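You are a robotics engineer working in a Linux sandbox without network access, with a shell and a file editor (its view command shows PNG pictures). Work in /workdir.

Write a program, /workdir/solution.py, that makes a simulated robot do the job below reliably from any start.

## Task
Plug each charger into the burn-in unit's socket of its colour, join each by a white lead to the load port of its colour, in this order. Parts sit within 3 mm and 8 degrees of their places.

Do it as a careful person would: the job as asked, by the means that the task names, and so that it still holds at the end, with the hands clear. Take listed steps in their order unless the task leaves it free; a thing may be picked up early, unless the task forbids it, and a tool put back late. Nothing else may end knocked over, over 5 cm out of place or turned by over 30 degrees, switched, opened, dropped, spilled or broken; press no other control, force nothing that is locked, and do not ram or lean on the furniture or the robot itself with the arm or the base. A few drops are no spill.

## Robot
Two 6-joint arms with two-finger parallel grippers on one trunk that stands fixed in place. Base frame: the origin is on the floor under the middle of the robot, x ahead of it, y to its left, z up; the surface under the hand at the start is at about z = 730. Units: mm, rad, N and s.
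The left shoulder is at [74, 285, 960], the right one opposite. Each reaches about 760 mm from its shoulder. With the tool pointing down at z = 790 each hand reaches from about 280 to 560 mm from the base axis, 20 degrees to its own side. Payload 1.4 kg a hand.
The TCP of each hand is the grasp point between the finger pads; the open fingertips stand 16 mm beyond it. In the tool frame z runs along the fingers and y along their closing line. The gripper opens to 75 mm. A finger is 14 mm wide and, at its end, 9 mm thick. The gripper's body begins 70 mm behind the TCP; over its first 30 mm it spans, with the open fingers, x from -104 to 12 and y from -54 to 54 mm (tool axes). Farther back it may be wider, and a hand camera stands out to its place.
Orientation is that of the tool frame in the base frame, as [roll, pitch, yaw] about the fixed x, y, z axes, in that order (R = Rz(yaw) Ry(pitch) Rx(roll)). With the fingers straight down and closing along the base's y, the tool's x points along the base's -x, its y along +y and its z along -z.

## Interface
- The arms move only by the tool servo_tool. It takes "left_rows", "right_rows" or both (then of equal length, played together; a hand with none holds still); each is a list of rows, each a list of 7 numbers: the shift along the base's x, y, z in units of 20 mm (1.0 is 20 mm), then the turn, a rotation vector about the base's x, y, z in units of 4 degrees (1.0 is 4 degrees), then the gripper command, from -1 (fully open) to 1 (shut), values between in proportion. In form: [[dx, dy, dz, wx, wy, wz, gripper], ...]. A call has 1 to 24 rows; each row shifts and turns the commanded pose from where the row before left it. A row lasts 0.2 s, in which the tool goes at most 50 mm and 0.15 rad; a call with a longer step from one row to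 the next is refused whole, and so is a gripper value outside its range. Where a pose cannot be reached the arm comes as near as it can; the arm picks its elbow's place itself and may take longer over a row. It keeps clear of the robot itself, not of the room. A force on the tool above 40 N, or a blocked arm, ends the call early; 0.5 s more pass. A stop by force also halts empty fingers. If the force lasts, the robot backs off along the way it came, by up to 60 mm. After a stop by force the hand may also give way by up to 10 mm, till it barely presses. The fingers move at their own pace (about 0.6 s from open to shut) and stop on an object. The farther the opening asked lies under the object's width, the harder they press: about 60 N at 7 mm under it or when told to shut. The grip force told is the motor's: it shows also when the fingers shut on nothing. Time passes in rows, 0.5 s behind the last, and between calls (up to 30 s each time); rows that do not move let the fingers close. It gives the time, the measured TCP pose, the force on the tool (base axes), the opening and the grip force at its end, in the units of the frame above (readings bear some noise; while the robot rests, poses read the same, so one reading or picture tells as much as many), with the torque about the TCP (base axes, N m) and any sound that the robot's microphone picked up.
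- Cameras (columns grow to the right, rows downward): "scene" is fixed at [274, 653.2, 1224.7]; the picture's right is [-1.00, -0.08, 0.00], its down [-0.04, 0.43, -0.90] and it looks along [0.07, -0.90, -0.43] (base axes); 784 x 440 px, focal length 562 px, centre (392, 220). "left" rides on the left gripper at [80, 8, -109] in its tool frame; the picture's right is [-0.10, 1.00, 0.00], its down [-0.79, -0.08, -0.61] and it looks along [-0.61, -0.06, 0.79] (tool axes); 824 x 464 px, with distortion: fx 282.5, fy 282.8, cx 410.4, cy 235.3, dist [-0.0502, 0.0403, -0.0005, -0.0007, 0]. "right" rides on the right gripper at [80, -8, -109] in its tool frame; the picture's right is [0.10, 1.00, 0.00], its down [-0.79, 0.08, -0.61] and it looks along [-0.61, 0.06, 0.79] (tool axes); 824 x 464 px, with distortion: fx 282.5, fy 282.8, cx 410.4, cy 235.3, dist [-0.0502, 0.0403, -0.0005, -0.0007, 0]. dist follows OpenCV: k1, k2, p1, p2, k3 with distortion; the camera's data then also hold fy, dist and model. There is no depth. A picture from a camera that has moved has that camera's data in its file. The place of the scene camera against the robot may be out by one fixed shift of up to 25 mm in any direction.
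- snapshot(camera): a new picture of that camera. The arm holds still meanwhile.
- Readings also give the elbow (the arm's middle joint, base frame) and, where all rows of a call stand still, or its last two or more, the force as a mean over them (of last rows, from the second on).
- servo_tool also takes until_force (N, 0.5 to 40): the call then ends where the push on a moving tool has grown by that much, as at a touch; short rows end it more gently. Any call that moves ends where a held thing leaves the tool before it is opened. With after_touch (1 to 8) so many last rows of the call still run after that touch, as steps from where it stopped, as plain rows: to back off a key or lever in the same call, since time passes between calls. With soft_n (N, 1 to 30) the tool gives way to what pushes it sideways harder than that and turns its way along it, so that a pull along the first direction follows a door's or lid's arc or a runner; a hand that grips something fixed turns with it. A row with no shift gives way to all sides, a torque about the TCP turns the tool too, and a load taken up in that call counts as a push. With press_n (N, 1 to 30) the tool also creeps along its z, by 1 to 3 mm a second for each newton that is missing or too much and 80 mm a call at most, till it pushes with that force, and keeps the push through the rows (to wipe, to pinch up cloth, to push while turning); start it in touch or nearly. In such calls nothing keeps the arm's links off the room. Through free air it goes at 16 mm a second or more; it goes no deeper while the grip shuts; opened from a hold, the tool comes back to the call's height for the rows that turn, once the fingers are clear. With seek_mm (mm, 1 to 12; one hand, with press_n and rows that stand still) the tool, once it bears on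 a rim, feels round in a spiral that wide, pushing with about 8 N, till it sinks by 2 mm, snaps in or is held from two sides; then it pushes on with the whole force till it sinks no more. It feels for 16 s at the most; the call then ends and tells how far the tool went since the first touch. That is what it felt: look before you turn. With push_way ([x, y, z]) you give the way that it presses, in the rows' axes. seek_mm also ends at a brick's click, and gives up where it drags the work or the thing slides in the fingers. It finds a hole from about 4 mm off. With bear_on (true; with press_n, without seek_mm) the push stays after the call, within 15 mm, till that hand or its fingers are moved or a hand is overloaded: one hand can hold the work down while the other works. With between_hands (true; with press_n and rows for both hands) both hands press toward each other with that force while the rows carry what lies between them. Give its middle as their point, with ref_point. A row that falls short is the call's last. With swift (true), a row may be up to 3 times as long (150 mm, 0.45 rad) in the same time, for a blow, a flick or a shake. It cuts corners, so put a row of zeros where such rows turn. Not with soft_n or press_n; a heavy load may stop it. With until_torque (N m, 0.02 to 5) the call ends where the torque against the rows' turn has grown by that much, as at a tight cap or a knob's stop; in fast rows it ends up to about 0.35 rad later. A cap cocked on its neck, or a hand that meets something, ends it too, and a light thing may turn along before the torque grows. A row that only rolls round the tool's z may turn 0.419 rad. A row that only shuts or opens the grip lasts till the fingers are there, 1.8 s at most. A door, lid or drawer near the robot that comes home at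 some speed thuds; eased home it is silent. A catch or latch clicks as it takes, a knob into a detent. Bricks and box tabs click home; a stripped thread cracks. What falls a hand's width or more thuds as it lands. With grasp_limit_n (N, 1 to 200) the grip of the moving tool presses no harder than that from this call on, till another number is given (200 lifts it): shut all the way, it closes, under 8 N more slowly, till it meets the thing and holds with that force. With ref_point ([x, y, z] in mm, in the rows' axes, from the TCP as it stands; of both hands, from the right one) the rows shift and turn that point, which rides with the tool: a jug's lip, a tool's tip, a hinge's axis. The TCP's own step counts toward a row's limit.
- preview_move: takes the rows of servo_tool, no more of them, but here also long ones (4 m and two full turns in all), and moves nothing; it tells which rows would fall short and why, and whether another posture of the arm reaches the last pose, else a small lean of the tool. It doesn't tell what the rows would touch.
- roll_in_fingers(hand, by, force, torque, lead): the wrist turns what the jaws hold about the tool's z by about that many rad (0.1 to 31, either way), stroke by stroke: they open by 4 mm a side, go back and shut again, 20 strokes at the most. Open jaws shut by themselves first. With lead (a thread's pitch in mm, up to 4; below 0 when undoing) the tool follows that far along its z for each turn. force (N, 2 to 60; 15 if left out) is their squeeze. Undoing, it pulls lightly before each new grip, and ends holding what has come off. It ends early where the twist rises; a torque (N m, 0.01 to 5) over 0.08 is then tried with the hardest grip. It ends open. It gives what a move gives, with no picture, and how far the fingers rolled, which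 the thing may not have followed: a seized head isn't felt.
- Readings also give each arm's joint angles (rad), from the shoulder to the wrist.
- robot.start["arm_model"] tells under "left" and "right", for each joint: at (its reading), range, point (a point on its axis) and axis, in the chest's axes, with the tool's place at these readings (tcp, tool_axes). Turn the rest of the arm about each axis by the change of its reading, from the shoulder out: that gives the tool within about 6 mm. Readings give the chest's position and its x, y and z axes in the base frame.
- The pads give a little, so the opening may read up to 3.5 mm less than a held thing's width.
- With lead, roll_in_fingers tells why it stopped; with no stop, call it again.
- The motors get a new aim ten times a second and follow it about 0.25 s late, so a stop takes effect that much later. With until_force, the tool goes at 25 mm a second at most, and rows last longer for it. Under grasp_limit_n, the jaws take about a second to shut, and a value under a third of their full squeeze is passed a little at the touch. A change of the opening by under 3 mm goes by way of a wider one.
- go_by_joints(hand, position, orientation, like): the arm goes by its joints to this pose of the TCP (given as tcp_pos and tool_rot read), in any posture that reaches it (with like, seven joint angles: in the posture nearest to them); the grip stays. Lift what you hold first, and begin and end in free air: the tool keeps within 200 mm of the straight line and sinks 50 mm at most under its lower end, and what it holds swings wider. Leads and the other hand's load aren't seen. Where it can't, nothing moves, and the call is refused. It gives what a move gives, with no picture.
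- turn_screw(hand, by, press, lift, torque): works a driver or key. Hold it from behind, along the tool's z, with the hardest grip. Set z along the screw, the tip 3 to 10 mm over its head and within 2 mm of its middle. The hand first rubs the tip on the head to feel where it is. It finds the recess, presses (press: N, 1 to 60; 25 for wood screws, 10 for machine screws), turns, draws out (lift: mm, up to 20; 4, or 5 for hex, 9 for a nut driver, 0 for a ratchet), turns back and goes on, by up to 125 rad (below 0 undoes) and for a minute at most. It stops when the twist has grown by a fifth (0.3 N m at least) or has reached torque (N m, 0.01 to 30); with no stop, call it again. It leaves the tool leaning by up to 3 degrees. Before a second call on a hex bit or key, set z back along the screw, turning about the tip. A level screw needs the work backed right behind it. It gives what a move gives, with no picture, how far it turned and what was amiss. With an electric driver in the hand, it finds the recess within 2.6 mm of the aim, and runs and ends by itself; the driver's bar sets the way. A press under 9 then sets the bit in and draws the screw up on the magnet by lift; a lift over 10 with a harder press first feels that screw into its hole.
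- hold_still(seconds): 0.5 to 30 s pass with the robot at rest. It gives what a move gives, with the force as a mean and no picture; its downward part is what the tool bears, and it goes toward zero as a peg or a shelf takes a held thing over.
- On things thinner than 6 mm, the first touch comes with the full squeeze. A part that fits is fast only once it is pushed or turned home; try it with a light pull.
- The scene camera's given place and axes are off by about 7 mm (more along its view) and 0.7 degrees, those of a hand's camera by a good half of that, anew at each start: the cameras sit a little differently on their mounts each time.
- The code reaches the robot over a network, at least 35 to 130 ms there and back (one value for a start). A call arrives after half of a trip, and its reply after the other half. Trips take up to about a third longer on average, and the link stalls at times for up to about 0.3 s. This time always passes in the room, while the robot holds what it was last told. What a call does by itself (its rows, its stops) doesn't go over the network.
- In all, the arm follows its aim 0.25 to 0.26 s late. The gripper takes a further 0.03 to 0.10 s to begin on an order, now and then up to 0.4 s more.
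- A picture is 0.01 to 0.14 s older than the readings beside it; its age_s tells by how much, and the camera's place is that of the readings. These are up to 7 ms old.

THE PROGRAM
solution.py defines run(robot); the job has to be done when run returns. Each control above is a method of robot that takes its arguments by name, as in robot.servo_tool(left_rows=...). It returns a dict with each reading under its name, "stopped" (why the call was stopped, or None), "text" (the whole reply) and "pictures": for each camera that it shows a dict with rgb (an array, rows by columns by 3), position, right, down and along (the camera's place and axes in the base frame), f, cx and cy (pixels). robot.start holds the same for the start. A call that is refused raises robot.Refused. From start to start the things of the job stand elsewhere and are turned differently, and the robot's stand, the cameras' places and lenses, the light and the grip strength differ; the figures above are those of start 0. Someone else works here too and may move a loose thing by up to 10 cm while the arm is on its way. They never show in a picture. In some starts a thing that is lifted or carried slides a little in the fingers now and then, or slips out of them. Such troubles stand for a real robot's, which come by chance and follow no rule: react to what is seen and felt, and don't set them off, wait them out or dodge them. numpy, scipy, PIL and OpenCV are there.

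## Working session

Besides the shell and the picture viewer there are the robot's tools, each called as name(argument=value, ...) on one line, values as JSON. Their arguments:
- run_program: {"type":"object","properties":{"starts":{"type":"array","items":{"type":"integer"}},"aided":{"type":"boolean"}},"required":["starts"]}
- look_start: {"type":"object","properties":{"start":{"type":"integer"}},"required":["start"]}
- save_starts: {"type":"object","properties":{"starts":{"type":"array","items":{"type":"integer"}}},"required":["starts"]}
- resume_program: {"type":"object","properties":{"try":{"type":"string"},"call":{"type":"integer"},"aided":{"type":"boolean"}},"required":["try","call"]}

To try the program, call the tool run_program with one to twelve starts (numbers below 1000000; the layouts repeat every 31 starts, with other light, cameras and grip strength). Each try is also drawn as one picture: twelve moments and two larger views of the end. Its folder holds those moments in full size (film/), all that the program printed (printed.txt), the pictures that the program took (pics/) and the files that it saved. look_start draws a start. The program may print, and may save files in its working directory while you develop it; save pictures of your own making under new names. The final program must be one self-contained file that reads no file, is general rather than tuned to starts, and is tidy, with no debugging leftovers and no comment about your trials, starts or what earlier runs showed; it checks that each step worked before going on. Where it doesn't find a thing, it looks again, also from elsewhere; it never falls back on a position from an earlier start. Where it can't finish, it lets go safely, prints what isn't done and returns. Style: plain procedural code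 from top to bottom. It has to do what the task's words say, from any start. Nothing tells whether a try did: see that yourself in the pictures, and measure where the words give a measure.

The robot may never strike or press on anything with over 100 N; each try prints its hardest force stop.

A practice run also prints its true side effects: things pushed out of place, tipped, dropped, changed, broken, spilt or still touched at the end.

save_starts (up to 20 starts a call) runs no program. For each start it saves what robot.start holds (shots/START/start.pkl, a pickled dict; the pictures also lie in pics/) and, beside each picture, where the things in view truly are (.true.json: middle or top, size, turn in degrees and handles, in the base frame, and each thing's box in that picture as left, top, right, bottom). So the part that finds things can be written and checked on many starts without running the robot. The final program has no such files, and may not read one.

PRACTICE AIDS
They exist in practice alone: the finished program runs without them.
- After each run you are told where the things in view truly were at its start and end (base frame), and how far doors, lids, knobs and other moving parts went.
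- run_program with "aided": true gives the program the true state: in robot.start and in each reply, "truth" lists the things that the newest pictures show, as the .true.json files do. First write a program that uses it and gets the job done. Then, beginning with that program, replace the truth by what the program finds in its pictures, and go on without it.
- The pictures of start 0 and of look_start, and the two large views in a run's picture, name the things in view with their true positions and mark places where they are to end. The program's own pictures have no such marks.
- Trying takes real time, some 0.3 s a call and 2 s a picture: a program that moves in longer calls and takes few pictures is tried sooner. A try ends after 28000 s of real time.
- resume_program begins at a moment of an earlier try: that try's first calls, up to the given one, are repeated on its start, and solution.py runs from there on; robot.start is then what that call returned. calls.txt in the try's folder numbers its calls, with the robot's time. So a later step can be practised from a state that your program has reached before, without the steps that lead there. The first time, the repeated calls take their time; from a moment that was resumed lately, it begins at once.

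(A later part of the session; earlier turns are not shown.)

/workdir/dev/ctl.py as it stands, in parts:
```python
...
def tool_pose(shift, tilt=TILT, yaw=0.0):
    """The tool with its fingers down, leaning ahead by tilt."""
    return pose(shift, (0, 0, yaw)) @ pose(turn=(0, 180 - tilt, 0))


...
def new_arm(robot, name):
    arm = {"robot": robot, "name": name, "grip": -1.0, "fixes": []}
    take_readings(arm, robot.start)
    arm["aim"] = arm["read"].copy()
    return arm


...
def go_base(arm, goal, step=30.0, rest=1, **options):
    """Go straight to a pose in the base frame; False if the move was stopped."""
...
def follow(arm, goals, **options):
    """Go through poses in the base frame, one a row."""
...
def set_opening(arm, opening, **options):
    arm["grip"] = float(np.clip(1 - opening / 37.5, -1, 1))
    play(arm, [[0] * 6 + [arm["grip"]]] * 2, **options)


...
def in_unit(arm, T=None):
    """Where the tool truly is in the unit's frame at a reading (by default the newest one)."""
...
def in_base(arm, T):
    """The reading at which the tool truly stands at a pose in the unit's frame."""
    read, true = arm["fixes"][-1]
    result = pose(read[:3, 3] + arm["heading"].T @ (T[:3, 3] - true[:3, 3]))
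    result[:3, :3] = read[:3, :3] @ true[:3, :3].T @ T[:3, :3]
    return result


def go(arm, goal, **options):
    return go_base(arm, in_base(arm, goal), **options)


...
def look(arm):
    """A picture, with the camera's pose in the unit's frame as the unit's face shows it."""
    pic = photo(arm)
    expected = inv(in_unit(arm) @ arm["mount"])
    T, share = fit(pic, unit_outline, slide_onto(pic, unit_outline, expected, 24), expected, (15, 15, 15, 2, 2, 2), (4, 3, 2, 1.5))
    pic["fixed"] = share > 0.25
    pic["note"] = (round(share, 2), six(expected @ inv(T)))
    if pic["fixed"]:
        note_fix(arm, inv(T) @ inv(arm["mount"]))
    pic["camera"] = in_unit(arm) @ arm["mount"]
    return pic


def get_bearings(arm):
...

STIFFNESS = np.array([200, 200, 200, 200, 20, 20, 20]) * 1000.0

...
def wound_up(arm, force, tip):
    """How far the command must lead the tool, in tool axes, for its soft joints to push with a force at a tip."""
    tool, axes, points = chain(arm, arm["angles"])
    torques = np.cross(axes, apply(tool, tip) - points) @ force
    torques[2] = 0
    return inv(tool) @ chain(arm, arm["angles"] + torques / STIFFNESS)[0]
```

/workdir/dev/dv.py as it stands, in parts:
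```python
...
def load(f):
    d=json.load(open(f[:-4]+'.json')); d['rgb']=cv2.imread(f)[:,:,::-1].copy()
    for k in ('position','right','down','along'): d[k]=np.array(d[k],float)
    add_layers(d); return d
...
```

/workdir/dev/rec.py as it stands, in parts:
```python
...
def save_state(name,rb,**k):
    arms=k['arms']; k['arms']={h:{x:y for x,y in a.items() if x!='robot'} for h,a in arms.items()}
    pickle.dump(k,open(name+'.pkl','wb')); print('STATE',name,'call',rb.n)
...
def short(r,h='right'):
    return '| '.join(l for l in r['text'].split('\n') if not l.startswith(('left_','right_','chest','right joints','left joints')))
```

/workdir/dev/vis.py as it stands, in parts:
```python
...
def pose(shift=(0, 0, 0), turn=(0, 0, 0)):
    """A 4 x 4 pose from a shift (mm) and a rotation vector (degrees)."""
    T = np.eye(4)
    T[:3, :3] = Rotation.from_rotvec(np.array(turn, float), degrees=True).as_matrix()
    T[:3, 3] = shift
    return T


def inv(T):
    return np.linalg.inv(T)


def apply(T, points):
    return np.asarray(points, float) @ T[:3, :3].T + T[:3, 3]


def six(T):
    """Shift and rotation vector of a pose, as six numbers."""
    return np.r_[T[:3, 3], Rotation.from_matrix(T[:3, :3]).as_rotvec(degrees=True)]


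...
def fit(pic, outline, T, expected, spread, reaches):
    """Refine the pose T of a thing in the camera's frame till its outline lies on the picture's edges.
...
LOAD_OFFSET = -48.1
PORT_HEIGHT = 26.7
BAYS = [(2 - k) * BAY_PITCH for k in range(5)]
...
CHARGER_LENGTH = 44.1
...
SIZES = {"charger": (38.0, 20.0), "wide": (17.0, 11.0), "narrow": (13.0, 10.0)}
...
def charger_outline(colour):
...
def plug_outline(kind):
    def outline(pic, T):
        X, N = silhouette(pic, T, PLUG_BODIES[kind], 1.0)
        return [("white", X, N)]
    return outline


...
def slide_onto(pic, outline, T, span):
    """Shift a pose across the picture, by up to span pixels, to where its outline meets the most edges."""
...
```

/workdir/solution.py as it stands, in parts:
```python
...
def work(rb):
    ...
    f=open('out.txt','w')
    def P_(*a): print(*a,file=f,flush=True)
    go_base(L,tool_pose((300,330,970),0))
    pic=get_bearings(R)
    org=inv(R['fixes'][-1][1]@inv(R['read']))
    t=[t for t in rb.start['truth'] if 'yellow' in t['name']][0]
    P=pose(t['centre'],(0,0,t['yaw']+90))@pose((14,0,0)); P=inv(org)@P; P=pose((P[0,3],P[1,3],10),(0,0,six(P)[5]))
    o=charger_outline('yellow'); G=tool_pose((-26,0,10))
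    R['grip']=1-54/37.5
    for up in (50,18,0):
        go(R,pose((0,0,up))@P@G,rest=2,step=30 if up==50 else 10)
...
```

```bash
cd /workdir; python3 - <<'E'
s=open('dev/ctl.py').read()
s=s.replace("[200, 200, 200, 200, 20, 20, 20]","[300, 300, 300, 300, 11, 11, 11]")
s=s.replace("""    T, share = fit(pic, unit_outline, slide_onto(pic, unit_outline, expected, 24), expected, (15, 15, 15, 2, 2, 2), (4, 3, 2, 1.5))
""","""    T, share = fit(pic, unit_outline, slide_onto(pic, unit_outline, expected, 24), expected, (15, 15, 15, 2, 2, 2), (6, 4, 4, 3, 3, 2, 1.5))
""")
open('dev/ctl.py','w').write(s)
s=open('dev/rec.py').read()
s+='''
LOG=[]
def P_(*a):
    if not LOG: LOG.append(open('out.txt','w'))
    print(*a,file=LOG[0],flush=True)
def note(rb):
    t=short(rb.moved).split('| ',1)
    return t[1] if len(t)>1 else ''
'''
open('dev/rec.py','w').write(s)
E
cat > dev/exp.py <<'E'

TIPS={'charger':16,'wide':10,'narrow':7}
def take(rb,R,kind,o,P,name):
    W,H=SIZES[kind]
    G=tool_pose((-26,0,10)) if kind=='charger' else tool_pose((-20,0,19-H/2))
    R['grip']=1-(W+15)/37.5
    for up in (50,18,6,0):
        go(R,pose((0,0,up))@P@G,rest=2,step=30 if up==50 else 10)
        pic=look(R); E=inv(pic['camera'])@P
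        T,q=fit(pic,o,slide_onto(pic,o,E,24 if up==50 else 6),E,(20,20,.5,.5,.5,10),(4,3,2,1.5))
        P=pic['camera']@T; P_(rb.n,'part %.2f %.2f'%(q,pic['note'][0]),six(P),'tool off',six(inv(P@G)@in_unit(R)),R['force'])
    set_opening(R,0); P_(R['opening'],note(rb))
    part=dict(kind=kind,o=o,held=inv(in_unit(R))@P,G=G,name=name)
    see(rb,R,part,np.eye(4))
    go(R,pose((0,0,30))@P@G); see(rb,R,part,np.eye(4))
    return part
def see(rb,R,part,S,tag=''):
    TIP=pose((TIPS[part['kind']],0,0)); o=part['o']
    pre=six(inv(S)@in_unit(R)@part['held']@TIP)
    pic=look(R); E=inv(R['mount'])@part['held']
    T,q=fit(pic,o,slide_onto(pic,o,E,4),E,(2,2,2,2,3,2),(3,2,1.5))
    part['held']=R['mount']@T; e=six(inv(S)@pic['camera']@T@TIP)
    P_(rb.n,tag,'q %.2f %.2f'%(q,pic['note'][0]),'held',six(part['G']@part['held']),'pre',pre[:3],'TIP',e,'F',R['force'],rb.moved['right_ft_torque'][1],part['name'](),note(rb))
    return e
def insert(rb,R,part,S):
    full=TIPS[part['kind']]; TIP=pose((full,0,0))
    ahead=R['heading'][0]
    def cmd(x,y=0,z=0,F=0,w=(0,0,0)):
        tip=part['held']@TIP
        return in_base(R,S@pose((x,y,z),w)@inv(tip))@wound_up(R,F*ahead,tip[:3,3])
    go_base(R,cmd(-10),rest=2); e=see(rb,R,part,S)
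    go_base(R,cmd(-4),rest=2); e=see(rb,R,part,S)
    follow(R,[cmd(x) for x in (-2,-1,0)]+[cmd(0,F=1),cmd(0,F=2),cmd(0,F=3),cmd(0,F=3)]); e=see(rb,R,part,S,'touch')
    for k in range(5):
        if e[0]>1.3: break
        r=2+k*0.7
        follow(R,[cmd(0,r*(j/14)*np.cos(j*1.1),r*(j/14)*np.sin(j*1.1),3) for j in range(14)]+[cmd(0,F=3)]*2); e=see(rb,R,part,S,'spiral')
    if e[0]>1.3:
        F=3
        for k in range(12):
            x=e[0]; x1=min(x+2,full)
            follow(R,[cmd(x,F=F+1),cmd(x1,0,1,F=F+2),cmd(x1,0,-1,F=F+3),cmd(x1,F=F+3)]); F+=3; e=see(rb,R,part,S,'push %d'%F)
            if (e[0]>full-1 and F>=12 and e[0]-x<0.2) or F>22: break
            if e[0]-x>2: F=max(2,F-3)
        follow(R,[cmd(e[0],F=F*(1-j/6)) for j in range(1,7)]+[cmd(e[0])]); e=see(rb,R,part,S,'relax')
    else:
        follow(R,[cmd(0,F=1),cmd(0),cmd(0)])
    set_opening(R,SIZES[part['kind']][0]+12); P_(note(rb))
    go(R,pose((-20,0,30))@in_unit(R),step=10); pic=look(R); P_(rb.n,part['name']())
def things(rb,name): return [t for t in rb.last['truth'] if t['name'].startswith(name)]
def work(rb):
    arms={h:new_arm(rb,h) for h in ('left','right')}
    L,R=arms['left'],arms['right']
    go_base(L,tool_pose((300,330,970),0))
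    pic=get_bearings(R)
    U=pose({1:(520.2,-162,730),6:(569.6,-111.4,730),0:(571.3,-111.8,730)}[{433:1,502:6,513:0}[int(rb.start['truth'][0]['centre'][0])]])
    def lying(t,d,z): 
        P=inv(U)@pose(t['centre'],(0,0,t['yaw']+90))@pose((d,0,0)); return pose((P[0,3],P[1,3],z),(0,0,six(P)[5]))
    def tr(name,near=None):
        def f():
            ts=things(rb,name)
            if near is not None: ts=sorted(ts,key=lambda t:np.linalg.norm(apply(inv(U),t['centre'])-in_unit(R)[:3,3]))
            return (apply(inv(U),ts[0]['centre']),ts[0]['yaw']+90,ts[0].get('tilt')) if ts else None
        return f
    t=[t for t in rb.start['truth'] if 'yellow' in t['name']][0]
    part=take(rb,R,'charger',charger_outline('yellow'),lying(t,14,10),tr('yellow'))
    S=pose((0,BAYS[2],PORT_HEIGHT)); insert(rb,R,part,S)
    save_state('s1',rb,arms=arms)
    t=[t for t in rb.start['truth'] if 'wide' in t['name']][2]
    part=take(rb,R,'wide',plug_outline('wide'),lying(t,12.5,5.5),tr('wide',1))
    rb.snapshot(camera='scene')
    insert(rb,R,part,S@pose((-CHARGER_LENGTH,0,0)))
    rb.snapshot(camera='scene')
    P_([(t['name'],t['centre'],t.get('yaw'),t.get('tilt')) for t in things(rb,'narrow')])
    save_state('s2',rb,arms=arms)
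    t=min(things(rb,'narrow'),key=lambda t:abs(apply(inv(U),t['centre'])[1]+45))
    part=take(rb,R,'narrow',plug_outline('narrow'),lying(t,14,5),tr('narrow',1))
    insert(rb,R,part,S@pose((0,LOAD_OFFSET,0)))
    rb.snapshot(camera='scene')
E
cat dev/vis.py dev/ctl.py dev/rec.py dev/exp.py > solution.py; python3 - <<'E'
import json
for t in json.load(open('/workdir/shots/1/pics/000_scene.true.json'))[:9] if isinstance(json.load(open('/workdir/shots/1/pics/000_scene.true.json')),list) else [json.load(open('/workdir/shots/1/pics/000_scene.true.json'))]: print(str(t)[:1200])
E
```

```text
{'time_s': 0.0, 'things': [{'name': 'yellow charger', 'centre': [433.0, -155.0, 740.0], 'size': [38.0, 20.0, 60.0], 'yaw': -87.0, 'tilt': 90, 'foot_top_z': [730.0, 750.0], 'box': [310, 219, 346, 244]}, {'name': 'blue charger', 'centre': [458.0, -397.0, 740.0], 'size': [38.0, 20.0, 60.0], 'yaw': -89.0, 'tilt': 90, 'foot_top_z': [730.0, 750.0], 'box': [346, 113, 379, 135]}, {'name': 'orange charger', 'centre': [464.0, 29.0, 740.0], 'size': [38.0, 20.0, 60.0], 'yaw': -109.0, 'tilt': 90, 'foot_top_z': [730.0, 750.0], 'box': [254, 303, 290, 336]}, {'name': 'purple charger', 'centre': [455.0, -90.0, 740.0], 'size': [38.0, 20.0, 60.0], 'yaw': -78.0, 'tilt': 90, 'foot_top_z': [730.0, 750.0], 'box': [285, 247, 321, 270]}, {'name': 'pink charger', 'centre': [459.0, -292.0, 740.0], 'size': [38.0, 20.0, 60.0], 'yaw': -114.0, 'tilt': 90, 'foot_top_z': [730.0, 750.0], 'box': [328, 153, 360, 181]}, {'name': 'white lead', 'centre': [278.0, 44.0, 733.0], 'corners': [[323.0, 88.0, 735.0], [233.0, 40.0, 732.0], [246.0, 10.0, 732.0], [340.0, 49.0, 735.0]], 'top_z': 735.0, 'box': [334, 347, 400, 379]}, {'name': 'wide usb plug', 'centre': [342.0, 96.0, 735.0], 'size': [17.0, 11.0, 45.0], 'yaw': -66.0, '
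```

run_program(starts=[1,6,0], aided=true)

```text
start 1: the program crashed; ended at 40 s after 38 calls; force stops 0; side effects: yellow charger is still touched; picture: runs/011_start1/film.png
truly, at the start (base frame, mm): yellow charger middle [433.0, -155.0, 740.0], turned -87.0 degrees; blue charger middle [458.0, -397.0, 740.0], turned -89.0 degrees; orange charger middle [464.0, 29.0, 740.0], turned -109.0 degrees; purple charger middle [455.0, -90.0, 740.0], turned -78.0 degrees; pink charger middle [459.0, -292.0, 740.0], turned -114.0 degrees; white lead middle [278.0, 44.0, 733.0]; wide usb plug middle [342.0, 96.0, 735.0], turned -66.0 degrees; narrow usb plug middle [358.0, 57.0, 735.0], turned -66.0 degrees; white lead middle [290.0, -66.0, 733.0]; wide usb plug middle [372.0, -74.0, 735.0], turned -111.0 degrees; narrow usb plug middle [355.0, -113.0, 735.0], turned -111.0 degrees; white lead middle [238.0, -194.0, 733.0]; wide usb plug middle [315.0, -165.0, 735.0], turned -85.0 degrees; narrow usb plug middle [317.0, -207.0, 735.0], turned -85.0 degrees; white lead middle [276.0, -251.0, 733.0]; wide usb plug middle [358.0, -248.0, 735.0], turned -103.0 degrees
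truly, at the end (base frame, mm): yellow charger middle [500.0, -162.0, 757.0], turned -90.0 degrees; blue charger middle [458.0, -397.0, 740.0], turned -89.0 degrees; orange charger middle [464.0, 29.0, 740.0], turned -109.0 degrees; purple charger middle [455.0, -90.0, 740.0], turned -78.0 degrees; pink charger middle [459.0, -292.0, 740.0], turned -114.0 degrees; white lead middle [278.0, 44.0, 733.0]; wide usb plug middle [342.0, 96.0, 735.0], turned -66.0 degrees; narrow usb plug middle [358.0, 57.0, 735.0], turned -66.0 degrees; white lead middle [290.0, -66.0, 733.0]; wide usb plug middle [372.0, -74.0, 735.0], turned -111.0 degrees; narrow usb plug middle [355.0, -113.0, 735.0], turned -111.0 degrees; white lead middle [238.0, -194.0, 733.0]; wide usb plug middle [315.0, -165.0, 735.0], turned -85.0 degrees; narrow usb plug middle [317.0, -207.0, 735.0], turned -85.0 degrees; white lead middle [276.0, -251.0, 733.0]; wide usb plug middle [358.0, -248.0, 735.0], turned -103.0 degrees
Traceback (most recent call last):
  File "solution.py", line 453, in run
    try: work(rb)
         ~~~~^^^^
  File "solution.py", line 533, in work
    S=pose((0,BAYS[2],PORT_HEIGHT)); insert(rb,R,part,S)
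                                     ~~~~~~^^^^^^^^^^^^^
  File "solution.py", line 508, in insert
    follow(R,[cmd(x,F=F+1),cmd(x1,0,1,F=F+2),cmd(x1,0,-1,F=F+3),cmd(x1,F=F+3)]); F+=3; e=see(rb,R,part,S,'push %d'%F)
    ~~~~~~^^^^^^^^^^^^^^^^^^^^^^^^^^^^^^^^^^^^^^^^^^^^^^^^^^^^^^^^^^^^^^^^^^^^^
  File "solution.py", line 336, in follow
    reply = play(arm, rows, **options)
  File "solution.py", line 314, in play
    reply = arm["robot"].servo_tool(**{arm["name"] + "_rows": rows}, **options)
  File "solution.py", line 440, in call
    r=f(**k); s.n+=1; s.last=r; s.t=r.get('time_s',s.t); s.moved=r if name!='snapshot' else s.moved
Refused: row 1 steps farther than a row can; nothing moved

start 6: the program crashed; ended at 55 s after 44 calls; force stops 0; side effects: yellow charger is still touched; picture: runs/011_start6/film.png
truly, at the start (base frame, mm): yellow charger middle [502.0, -122.0, 740.0], turned -74.0 degrees; blue charger middle [500.0, -338.0, 740.0], turned -110.0 degrees; orange charger middle [489.0, 42.0, 740.0], turned -68.0 degrees; purple charger middle [500.0, -46.0, 740.0], turned -71.0 degrees; pink charger middle [517.0, -244.0, 740.0], turned -90.0 degrees; white lead middle [363.0, 111.0, 733.0]; wide usb plug middle [438.0, 144.0, 735.0], turned -82.0 degrees; narrow usb plug middle [443.0, 102.0, 735.0], turned -82.0 degrees; white lead middle [327.0, -19.0, 733.0]; wide usb plug middle [405.0, 8.0, 735.0], turned -86.0 degrees; narrow usb plug middle [407.0, -34.0, 735.0], turned -86.0 degrees; white lead middle [316.0, -128.0, 733.0]; wide usb plug middle [398.0, -123.0, 735.0], turned -102.0 degrees; narrow usb plug middle [388.0, -164.0, 735.0], turned -102.0 degrees; white lead middle [338.0, -255.0, 733.0]; wide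 usb plug middle [416.0, -229.0, 735.0], turned -87.0 degrees
truly, at the end (base frame, mm): yellow charger middle [550.0, -112.0, 757.0], turned -89.0 degrees; blue charger middle [500.0, -338.0, 740.0], turned -110.0 degrees; orange charger middle [489.0, 42.0, 740.0], turned -68.0 degrees; purple charger middle [500.0, -46.0, 740.0], turned -71.0 degrees; pink charger middle [517.0, -244.0, 740.0], turned -90.0 degrees; white lead middle [363.0, 111.0, 733.0]; wide usb plug middle [438.0, 144.0, 735.0], turned -82.0 degrees; narrow usb plug middle [443.0, 102.0, 735.0], turned -82.0 degrees; white lead middle [327.0, -19.0, 733.0]; wide usb plug middle [405.0, 8.0, 735.0], turned -86.0 degrees; narrow usb plug middle [407.0, -34.0, 735.0], turned -86.0 degrees; white lead middle [316.0, -128.0, 733.0]; wide usb plug middle [398.0, -123.0, 735.0], turned -102.0 degrees; narrow usb plug middle [388.0, -164.0, 735.0], turned -102.0 degrees; white lead middle [338.0, -255.0, 733.0]; wide usb plug middle [416.0, -229.0, 735.0], turned -87.0 degrees
Traceback (most recent call last):
  File "solution.py", line 453, in run
    try: work(rb)
         ~~~~^^^^
  File "solution.py", line 533, in work
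    S=pose((0,BAYS[2],PORT_HEIGHT)); insert(rb,R,part,S)
                                     ~~~~~~^^^^^^^^^^^^^
  File "solution.py", line 508, in insert
    follow(R,[cmd(x,F=F+1),cmd(x1,0,1,F=F+2),cmd(x1,0,-1,F=F+3),cmd(x1,F=F+3)]); F+=3; e=see(rb,R,part,S,'push %d'%F)
    ~~~~~~^^^^^^^^^^^^^^^^^^^^^^^^^^^^^^^^^^^^^^^^^^^^^^^^^^^^^^^^^^^^^^^^^^^^^
  File "solution.py", line 336, in follow
    reply = play(arm, rows, **options)
  File "solution.py", line 314, in play
    reply = arm["robot"].servo_tool(**{arm["name"] + "_rows": rows}, **options)
  File "solution.py", line 440, in call
    r=f(**k); s.n+=1; s.last=r; s.t=r.get('time_s',s.t); s.moved=r if name!='snapshot' else s.moved
Refused: row 1 steps farther than a row can; nothing moved

start 0: the program ran to its end; ended at 130 s after 103 calls; force stops 0; side effects: none; picture: runs/011_start0/film.png
truly, at the start (base frame, mm): yellow charger middle [513.0, -128.0, 740.0], turned -67.0 degrees; blue charger middle [503.0, -332.0, 740.0], turned -87.0 degrees; orange charger middle [493.0, 44.0, 740.0], turned -122.0 degrees; purple charger middle [507.0, -26.0, 740.0], turned -87.0 degrees; pink charger middle [516.0, -240.0, 740.0], turned -94.0 degrees; white lead middle [381.0, 133.0, 733.0]; wide usb plug middle [463.0, 146.0, 735.0], turned -96.0 degrees; narrow usb plug middle [457.0, 104.0, 735.0], turned -96.0 degrees; white lead middle [312.0, -32.0, 733.0]; wide usb plug middle [379.0, 16.0, 735.0], turned -69.0 degrees; narrow usb plug middle [393.0, -24.0, 735.0], turned -69.0 degrees; white lead middle [319.0, -143.0, 733.0]; wide usb plug middle [401.0, -134.0, 735.0], turned -99.0 degrees; narrow usb plug middle [393.0, -175.0, 735.0], turned -99.0 degrees; white lead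 middle [317.0, -255.0, 733.0]; wide usb plug middle [393.0, -220.0, 735.0], turned -81.0 degrees
truly, at the end (base frame, mm): yellow charger middle [539.0, -112.0, 740.0], turned -90.0 degrees; blue charger middle [503.0, -332.0, 740.0], turned -87.0 degrees; orange charger middle [493.0, 44.0, 740.0], turned -122.0 degrees; purple charger middle [507.0, -26.0, 740.0], turned -87.0 degrees; pink charger middle [516.0, -240.0, 740.0], turned -94.0 degrees; white lead middle [381.0, 133.0, 733.0]; wide usb plug middle [463.0, 146.0, 735.0], turned -96.0 degrees; narrow usb plug middle [457.0, 104.0, 735.0], turned -96.0 degrees; white lead middle [312.0, -32.0, 733.0]; wide usb plug middle [379.0, 16.0, 735.0], turned -69.0 degrees; narrow usb plug middle [393.0, -24.0, 735.0], turned -69.0 degrees; white lead middle [463.0, -119.0, 733.0]; wide usb plug middle [542.0, -83.0, 735.0], turned -84.0 degrees; narrow usb plug middle [541.0, -153.0, 735.0], turned -97.0 degrees; white lead middle [317.0, -255.0, 733.0]; wide usb plug middle [393.0, -220.0, 735.0], turned -81.0 degrees
STATE s1 call 35
STATE s2 call 70
```

```bash
cd /workdir; for s in 1; do echo == $s; tail -n +6 runs/011_start$s/out.txt | sed 's/array//g; s/  */ /g' | cut -c1-260; done
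```

```text
== 1
13 q 0.82 0.71 held [ 1.13 0.02 -2.02 0.06 -0.11 -0.07] pre [-57.79 8.28 9.5 ] TIP [-57.25 9.03 9.49 -0.12 -0.48 3.35] F [ 0.2 -1. 1.2] -0.04 (([-87.2, 7. , 10. ]), 3.0, 90) 
15 q 0.78 0.81 held [ 0.71 0.11 -2.04 0.51 0.27 0.13] pre [-57.82 8.75 34.28] TIP [-59.2 8.8 33.54 0.32 0.27 3.57] F [-0.5 -0.6 -1.9] -0.01 (([-88.2, 7. , 34. ]), 3.0, 90) 
17 q 0.82 0.83 held [ 0.82 -0.19 -2.05 -0.03 0.16 -0.3 ] pre [-10.04 2.99 -0.25] TIP [-10.2 5.41 0.86 -0.01 -0.35 0.39] F [-1.9 -1.7 0.3] -0.03 (([-39.2, 5. , 28. ]), 0.0, 91) 
19 q 0.84 0.82 held [ 0.81 -0.26 -2.03 -0.06 0.13 -0.39] pre [-3.59 0.45 0.14] TIP [-4.01 0.54 0.21 -0.05 -0.39 -0.49] F [-2.5 -0.7 1.3] -0.02 (([-33.2, 1. , 27. ]), 0.0, 91) 
21 touch q 0.85 0.84 held [ 0.72 -0.18 -1.99 0.01 0.15 -0.28] pre [ 1.83 -0.35 1.24] TIP [ 0.81 -0.43 0.3 0.28 -0.23 -0.4 ] F [-3.1 0.6 -3.7] 0.19 (([-28.2, 0. , 27. ]), 0.0, 90) 
23 spiral q 0.85 0.84 held [ 0.86 -0.18 -2.04 -0.12 0.14 -0.29] pre [1.83 0.07 0.68] TIP [ 2.03 -0.23 0.33 0.14 -0.27 -0.38] F [ 0.1 0.3 -3.3] 0.2 (([-27.2, 0. , 27. ]), 0.0, 90) 
25 push 6 q 0.84 0.83 held [ 0.8 -0.2 -2.08 -0.08 0.25 -0.34] pre [ 5.09 -0.41 1.04] TIP [ 3.76 -0.29 0.29 0.19 -0.24 -0.42] F [-7.4 -0.7 -4.8] 0.19 (([-25.2, 0. , 27. ]), 0.0, 90) 
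27 push 9 q 0.85 0.82 held [ 0.83 -0.24 -2.11 -0.1 0.28 -0.38] pre [ 8.09 -0.83 0.87] TIP [ 7.03 -0.32 0.29 0.29 -0.52 -0.54] F [-13.6 -0.5 -2.6] -0.12 (([-22.2, 0. , 27. ]), 0.0, 91) 
29 push 9 q 0.85 0.84 held [ 0.83 -0.2 -2.11 -0.08 0.29 -0.33] pre [ 7.35 -0.54 0.09] TIP [ 7.03 -0.3 0.32 0.2 -0.15 -0.58] F [-16.6 -0.1 -1.3] -0.39 (([-22.2, 0. , 27. ]), 0.0, 90) 
31 push 12 q 0.85 0.83 held [ 0.66 -0.22 -2.16 -0.02 0.57 -0.35] pre [8.2 0.26 1.14] TIP [ 6.9 -0.3 0.35 0.13 0.47 -0.61] F [-21.5 -3.1 0.9] -0.61 (([-22.2, 0. , 27. ]), 0.0, 90) 
33 push 15 q 0.85 0.83 held [ 0.68 -0.11 -2.23 0.05 0.71 -0.2 ] pre [ 8.64 -0.1 1.16] TIP [ 7.5 -0.19 0.36 0.17 0. -0.38] F [-23.3 -4.7 0. ] -0.52 (([-22.2, 0. , 27. ]), 0.0, 90) 
35 push 18 q 0.84 0.83 held [ 0.58 -0.16 -2.6 0.03 1.58 -0.27] pre [ 9.78 -0.48 1.15] TIP [ 8.5 -0.18 0.33 -0.05 0.75 -0.12] F [-26.7 -2.1 -1.6] -0.31 (([-21.2, 0. , 27. ]), 0.0, 90) 
37 push 21 q 0.84 0.83 held [ 0.45 -0.2 -2.65 0.01 1.81 -0.31] pre [ 3.52 -0.31 -2.08] TIP [ 8.69 -0.25 0.32 -0.11 0.82 -0.14] F [-4.5 0.4 2.4] -0.44 (([-20.2, 0. , 27. ]), 0.0, 90) stops so far: 1| stopped in row 3 (right hand): the arm was blocked (hand on s
```

```bash
cd /workdir; tail -1 runs/011_start1/out.txt | cut -c200-700; tail -7 runs/011_start6/out.txt | sed 's/array//g; s/  */ /g' | cut -c1-400; echo; tail -n +8 runs/011_start0/out.txt | sed 's/array//g; s/  */ /g' | cut -c1-200; python3 - <<'E'
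import cv2,numpy as np
fs=['runs/011_start1/pics/027_right.png','runs/011_start1/pics/035_right.png']
import glob
print(sorted(glob.glob('runs/011_start1/pics/*.png'))[-4:], [f[-14:] for f in sorted(glob.glob('runs/011_start0/pics/*scene.png'))])
E
```

```text
ops so far: 1| stopped in row 3 (right hand): the arm was blocked (hand on something outside); the commanded pose is now the measured one
31 push 6 q 0.85 0.82 held [ 1.49 0.06 -1.85 0.2 0.01 0.31] pre [ 5.37 -0.74 0.41] TIP [ 4.05 -0.15 0.46 0. -0.07 -0.39] F [-8. -1.1 -1.3] 0.15 (([-24.6, -0.6, 27. ]), 0.0, 90) 
33 push 9 q 0.84 0.83 held [ 1.5 0.02 -1.9 0.27 0.06 0.27] pre [ 9.13 -0.01 1.65] TIP [ 8.08 -0.2 0.5 0.23 -0.74 -0.37] F [-12.4 -2.6 -4.2] 0.16 (([-20.6, -0.6, 27. ]), 0.0, 91) 
35 push 9 q 0.85 0.83 held [ 1.4 0.01 -2.08 0.46 0.56 0.22] pre [ 8.85 -0.55 0.68] TIP [ 8.1 -0.17 0.41 0.14 0.55 -0.02] F [-16.2 -3.1 -0.7] -0.18 (([-20.6, -0.6, 27. ]), 0.0, 90) 
37 push 12 q 0.87 0.82 held [ 1.42 0.02 -2.13 0.45 0.62 0.23] pre [8.63 0.23 0.75] TIP [ 8.22 -0.16 0.42 0.06 0.51 0.13] F [-17.4 -3.4 -1.1] -0.15 (([-20.6, -0.6, 27. ]), 0.0, 90) 
39 push 15 q 0.86 0.82 held [ 1.5 0.06 -2.22 0.42 0.71 0.24] pre [ 9.59 -0.37 0.98] TIP [ 8.6 -0.13 0.35 -0.06 0.57 0.29] F [-22.8 -5.4 1.6] -0.36 (([-19.6, -0.6, 27. ]), 0.0, 90) 
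41 push 18 q 0.86 0.83 held [ 1.32 0.02 -2.23 0.34 0.95 0.18] pre [10.28 -0.53 1.31] TIP [ 8.8 -0.21 0.38 -0.25 0.64 0.49] F [-24.6 -4.3 1.6] -0.3 (([-19.6, -0.6, 27. ]), 0.0, 90) 
43 push 21 q 0.87 0.82 held [ 1.31 0.02 -2.3 0.37 1.08 0.17] pre [ 3.91 0.15 -2.45] TIP [ 9.09 -0.15 0.39 -0.28 0.79 0.76] F [-4. -0.6 1.8] -0.48 (([-19.6, -0.6, 27. ]), 1.0, 90) stops so far: 1| stopped in row 4 (right hand): the arm was blocked (hand on something outside); the commanded pose is now the measured one

17 q 0.81 0.83 held [ 0.58 -0.21 -1.44 -0.62 0.15 -0.05] pre [-8.94 2.62 2.72] TIP [-8.4 0.07 3.12 -0.28 -0.31 0.54] F [-2. -1.4 0.9] -0.01 (([-38.3, -0.2, 30. ]), 1.0, 90) 
19 q 0.81 0.83 held [ 0.7 -0.25 -1.46 -0.62 0.09 -0.11] pre [-2.42 0.31 2.69] TIP [-2.69 2.54 2.95 -0.07 -0.67 0.44] F [-2.6 -1.3 -0.4] -0.06 (([-33.3, 2.8, 30. ]), 1.0, 91) 
21 touch q 0.81 0.82 held [ 0.65 -0.25 -1.42 -0.72 0.06 -0.1 ] pre [0.67 0.62 1.89] TIP [-0.99 2.46 1.66 -0.06 -0.35 0.35] F [-4.4 -0.3 1.6] 0.03 (([-31.3, 1.8, 28. ]), 0.0, 90) 
23 spiral q 0.83 0.81 held [ 0.62 -0.24 -1.35 -0.63 -0.02 -0.14] pre [-0.68 1.45 -0.32] TIP [-1.01 1.98 -0.87 0.2 0.01 0.29] F [-2. 1.4 1.1] 0.02 (([-31.3, 1.8, 26. ]), 0.0, 90) 
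25 spiral q 0.82 0.82 held [ 0.57 -0.23 -1.33 -0.71 -0.01 -0.1 ] pre [-0.82 1.65 -0.81] TIP [-1.03 1.72 -0.91 0.27 0.09 0.34] F [-4.2 0. 0.1] 0.02 (([-31.3, 1.8, 26. ]), 0.0, 90) 
27 spiral q 0.83 0.82 held [ 0.57 -0.24 -1.3 -0.68 -0.06 -0.13] pre [-0.91 1.43 -0.77] TIP [-1.01 1.27 -1.21 0.14 0.23 0.26] F [-3.7 0.8 -0.8] 0.01 (([-31.3, 0.8, 26. ]), 0.0, 90) 
29 spiral q 0.84 0.82 held [ 0.62 -0.25 -1.38 -0.71 0.02 -0.15] pre [-1.12 1.09 -1.76] TIP [-0.96 0.79 -1.54 -0.05 0.27 0.17] F [-4.5 0.1 0. ] 0.0 (([-31.3, 0.8, 25. ]), 0.0, 90) 
31 spiral q 0.83 0.82 held [ 0.5 -0.25 -1.35 -0.69 0.07 -0.13] pre [-1.09 0.92 -1.42] TIP [-1.04 0.76 -1.41 -0.1 0.59 0.17] F [-3. 0.9 0.2] 0.05 (([-31.3, 0.8, 26. ]), 0.0, 90) 

35 (([-32.3, -0.2, 10. ]), 0.0, 90)
37 part 0.92 0.75 [-157.12 -23.85 5.27 -0.02 -0.02 -9.29] tool off [-22.79 2.14 -42.41 0.09 0.85 -1.18] [ 1.5 0.9 -0.4]
39 part 0.79 0.67 [-157.75 -23.83 4.96 -0.08 -0.14 -9.23] tool off [ -9.02 2.28 -17.75 -0.38 0.1 -0.34] [-0.3 -0.6 1.2]
41 part 0.51 0.61 [-159.25 -23.03 4.96 -0.08 -0.19 -6.89] tool off [-1.22 0.99 -4.33 0.93 0.07 1.61] [-0.7 0.4 -0.1]
43 part 0.54 0.60 [-161.09 -22.54 4.73 -0.03 -0.1 -5.83] tool off [-1.26 1.2 1.31 1.06 -0.78 1.44] [-1.5 -0.3 1.1]
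15.5 
45 q 0.50 0.64 held [-1.52 0.7 0.32 -0.15 1.16 1.42] pre [-151.14 -23.56 4.74] TIP [-150.76 -23.13 4.24 -0.4 0.16 -6.08] F [-0.3 0.1 2.7] -0.03 (([-170.3, -21.2, 6. ]), -7.0, 90) 
47 q 0.51 0.72 held [-0.24 0.53 -0.15 -0.17 1.92 1.88] pre [-152.81 -22.1 32.52] TIP [-153.39 -21.59 31.53 -0.13 1.73 -4.46] F [-0.6 -0.9 -1.2] -0.05 (([-173.3, -20.2, 33. ]), -6.0, 89) 
50 q 0.18 0.89 held [ 0.55 0.72 0.72 -0.76 2.99 2.01] pre [-9.5 2.13 3.32] TIP [-8.64 2.19 6.27 0.1 0.46 -0.4 ] F [-3. -0.8 0.3] -0.06 (([-73.3, 1.8, 31. ]), -2.0, 92) 
52 q 0.32 0.88 held [-0.02 0.53 -1.02 -0.56 2.04 1.49] pre [-6.07 0.31 1.96] TIP [-6.73 0.28 0.39 0.21 -0.63 -0.87] F [-1.5 -0.8 1.3] 0.05 (([-71.3, -0.2, 26. ]), -2.0, 92) 
54 touch q 0.33 0.87 held [ 0.42 0.55 -0.39 0.05 2.29 1.91] pre [12.89 4.09 9.52] TIP [13.52 4.1 9.73 1.76 -2.86 -0.18] F [ 0.5 -0.1 1. ] 0.05 (([-51.3, 3.8, 34. ]), -2.0, 95) 
56 push 6 q 0.36 0.89 held [ 0.89 0.32 -0.52 0.82 2.39 1.21] pre [36.44 7.19 18.24] TIP [37.37 5.84 17.41 2.81 -6.46 -1.9 ] F [0.6 0.3 0.5] 0.02 (([-27.3, 6.8, 40. ]), -3.0, 98) 
58 push 6 q 0.47 0.87 held [ 1.14 0.25 0.77 0.2 -0.89 1.18] pre [34.42 5.46 13.77] TIP [34.84 3.26 14.73 1.14 -9.18 -1.2 ] F [ 1.9 1.4 -1.2] 0.03 (([-30.3, 3.8, 36. ]), -2.0, 98) 
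60 push 9 q 0.42 0.88 held [ 1.4 -0. -0.15 0.1 -2.44 0.4 ] pre [42.55 4.85 17.13] TIP [41.46 5.97 16.05 1.88 -8.76 -1.99] F [ 0.2 0.8 -1.7] 0.09 (([-24.3, 6.8, 38. ]), -2.0, 97) 
62 push 9 q 0.40 0.87 held [ 1.9 -0.11 0.1 -0.2 -4.31 0.09] pre [41.67 5.83 15.58] TIP [42.06 5.22 16.57 1.54 -8.84 -1.67] F [ 1. 1.1 -0.8] 0.09 (([-24.3, 5.8, 39. ]), -1.0, 96) 
64 push 12 q 0.52 0.88 held [ 1.77 0.01 0.84 -0.92 -6.59 0.31] pre [43.96 4.49 14.88] TIP [42.01 6.51 15.29 0.81 -9.83 -1.2 ] F [-2.1 0.8 -1.6] 0.1 (([-23.3, 6.8, 37. ]), -1.0, 96) 
66 relax q 0.34 0.87 held [ 2.32 -0.04 1.36 -0.33 -6.12 0.2 ] pre [41.28 4.88 1.54] TIP [43.24 6.21 6.57 1.97 -0.11 -0.39] F [-1.6 3.6 4.1] -0.28 (([-24.3, 5.8, 32. ]), 0.0, 91) 

69 (([-25.3, 8.8, 26. ]), -25.0, 96)
[('narrow usb plug', [457.0, 104.0, 735.0], -96.0, 90), ('narrow usb plug', [393.0, -24.0, 735.0], -69.0, 90), ('narrow usb plug', [413.0, -181.0, 735.0], 180.0, 90)]
72 part 0.77 0.92 [-157.03 -81.13 4.85 0.08 -0.08 -89.39] tool off [-22.44 1.72 -48.12 -0.95 1.12 -3.87] [2.2 0.9 0. ]
74 part 0.86 0.86 [-157.09 -81.49 4.68 0.15 -0.13 -90.5 ] tool off [ -7.84 3.55 -20.07 -1.97 1.05 -4.12] [-0.6 0.5 1.1]
76 part 0.84 0.78 [-157.52 -80.49 4.42 0.23 -0.2 -90.72] tool off [-2.8 3.23 -7.42 -1.79 0.89 -4.35] [0.2 0.9 0.5]
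78 part 0.83 0.78 [-157.7 -80.36 4.04 0.33 -0.24 -90.62] tool off [-0.57 3.86 -1.11 -1.96 0.98 -4.02] [-1.4 -0.9 0.6]
11.6 
80 q 0.20 0.95 held [-0.34 -5.04 -0.38 0.35 -0.62 -4.8 ] pre [-157.78 -87.36 4.04] TIP [-156.74 -87.43 4.4 0.74 -0.06 -91.02] F [-1.8 -1.4 1.2] 0.0 (([-153.3, -69.2, 5. ]), -86.0, 90) 
82 q 0.34 0.97 held [-0.15 -2.54 -0.36 0.41 0.38 -5.65] pre [-157.52 -87.47 30.31] TIP [-155.61 -88.43 29.9 0.76 1.01 -92.22] F [-0.3 -0.7 -1.4] -0.03 (([-155.3, -70.2, 31. ]), -86.0, 90) 
84 q 0.31 0.88 held [-0.04 -2.27 0.79 0.38 -1.15 -4.83] pre [-10.32 -0.26 0.76] TIP [-9.01 0.02 0.57 -1.41 -1.39 4.03] F [-6.5 -1. 2.8] -0.26 (([-29.3, -48.2, 25. ]), 9.0, 90) 
86 q 0.26 0.88 held [ 0.24 -2.1 1.79 0.32 -1.35 -4.51] pre [-11.11 -0.62 -0.17] TIP [-11.54 0.44 2.21 -1.22 2.16 4.09] F [-10.2 -0.6 7.9] -0.57 (([-32.3, -48.2, 26. ]), 8.0, 87) 
88 touch q 0.27 0.88 held [ 0.28 -1.97 2.48 0.27 -1.61 -4.2 ] pre [-11.59 -0.89 1.81] TIP [-12.63 0.53 3.14 -1.47 3.79 3.8 ] F [-14.9 0.3 16.4] -1.05 (([-33.3, -48.2, 27. ]), 8.0, 85) 
90 spiral q 0.26 0.88 held [ 0.05 -1.76 2.51 0.16 -1.99 -3.6 ] pre [-12.3 0.13 2.69] TIP [-12.63 0.78 3.18 -1.54 3.27 4.16] F [-16.2 1.5 18.4] -1.24 (([-33.3, -48.2, 27. ]), 8.0, 85) 
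92 spiral q 0.31 0.88 held [-0.17 -1.22 1.35 0.09 -4.29 -2.26] pre [-12.51 0.65 3.1 ] TIP [-13.06 1.61 2.43 -1.31 1.35 4.91] F [-16.6 2. 19.3] -1.28 (([-33.3, -47.2, 27. ]), 7.0, 85) 
94 spiral q 0.39 0.88 held [ 0.24 -0.79 0.93 0.33 -5.2 -1.24] pre [-14.02 1.79 3.25] TIP [-14.22 2.73 3. -0.54 3.36 4.33] F [-14.4 3.4 18.6] -1.11 (([-35.3, -46.2, 29. ]), 6.0, 82) 
96 spiral q 0.38 0.87 held [ 0.81 -0.68 0.77 0.56 -5.22 -1.07] pre [-14.33 2.65 3.15] TIP [-13.87 3.2 3.11 -0.07 4.27 3.76] F [-16.4 2.9 15.8] -1.05 (([-35.3, -46.2, 30. ]), 5.0, 81) 
98 spiral q 0.37 0.87 held [ 1.08 -0.65 0.58 0.7 -5.15 -1.05] pre [-13.71 3.13 2.87] TIP [-13.37 2.86 2.65 -0.48 4.1 3.39] F [-14.2 3.3 18.5] -1.13 (([-34.3, -46.2, 30. ]), 5.0, 81) 

102 (([-30.3, -41.2, 5. ]), -7.0, 90)
['runs/011_start1/pics/036_right.png', 'runs/011_start1/pics/038_right.png', 'runs/011_start1/pics/040_right.png', 'runs/011_start1/pics/043_right.png'] ['/000_scene.png', '/057_scene.png', '/082_scene.png', '/121_scene.png']
```

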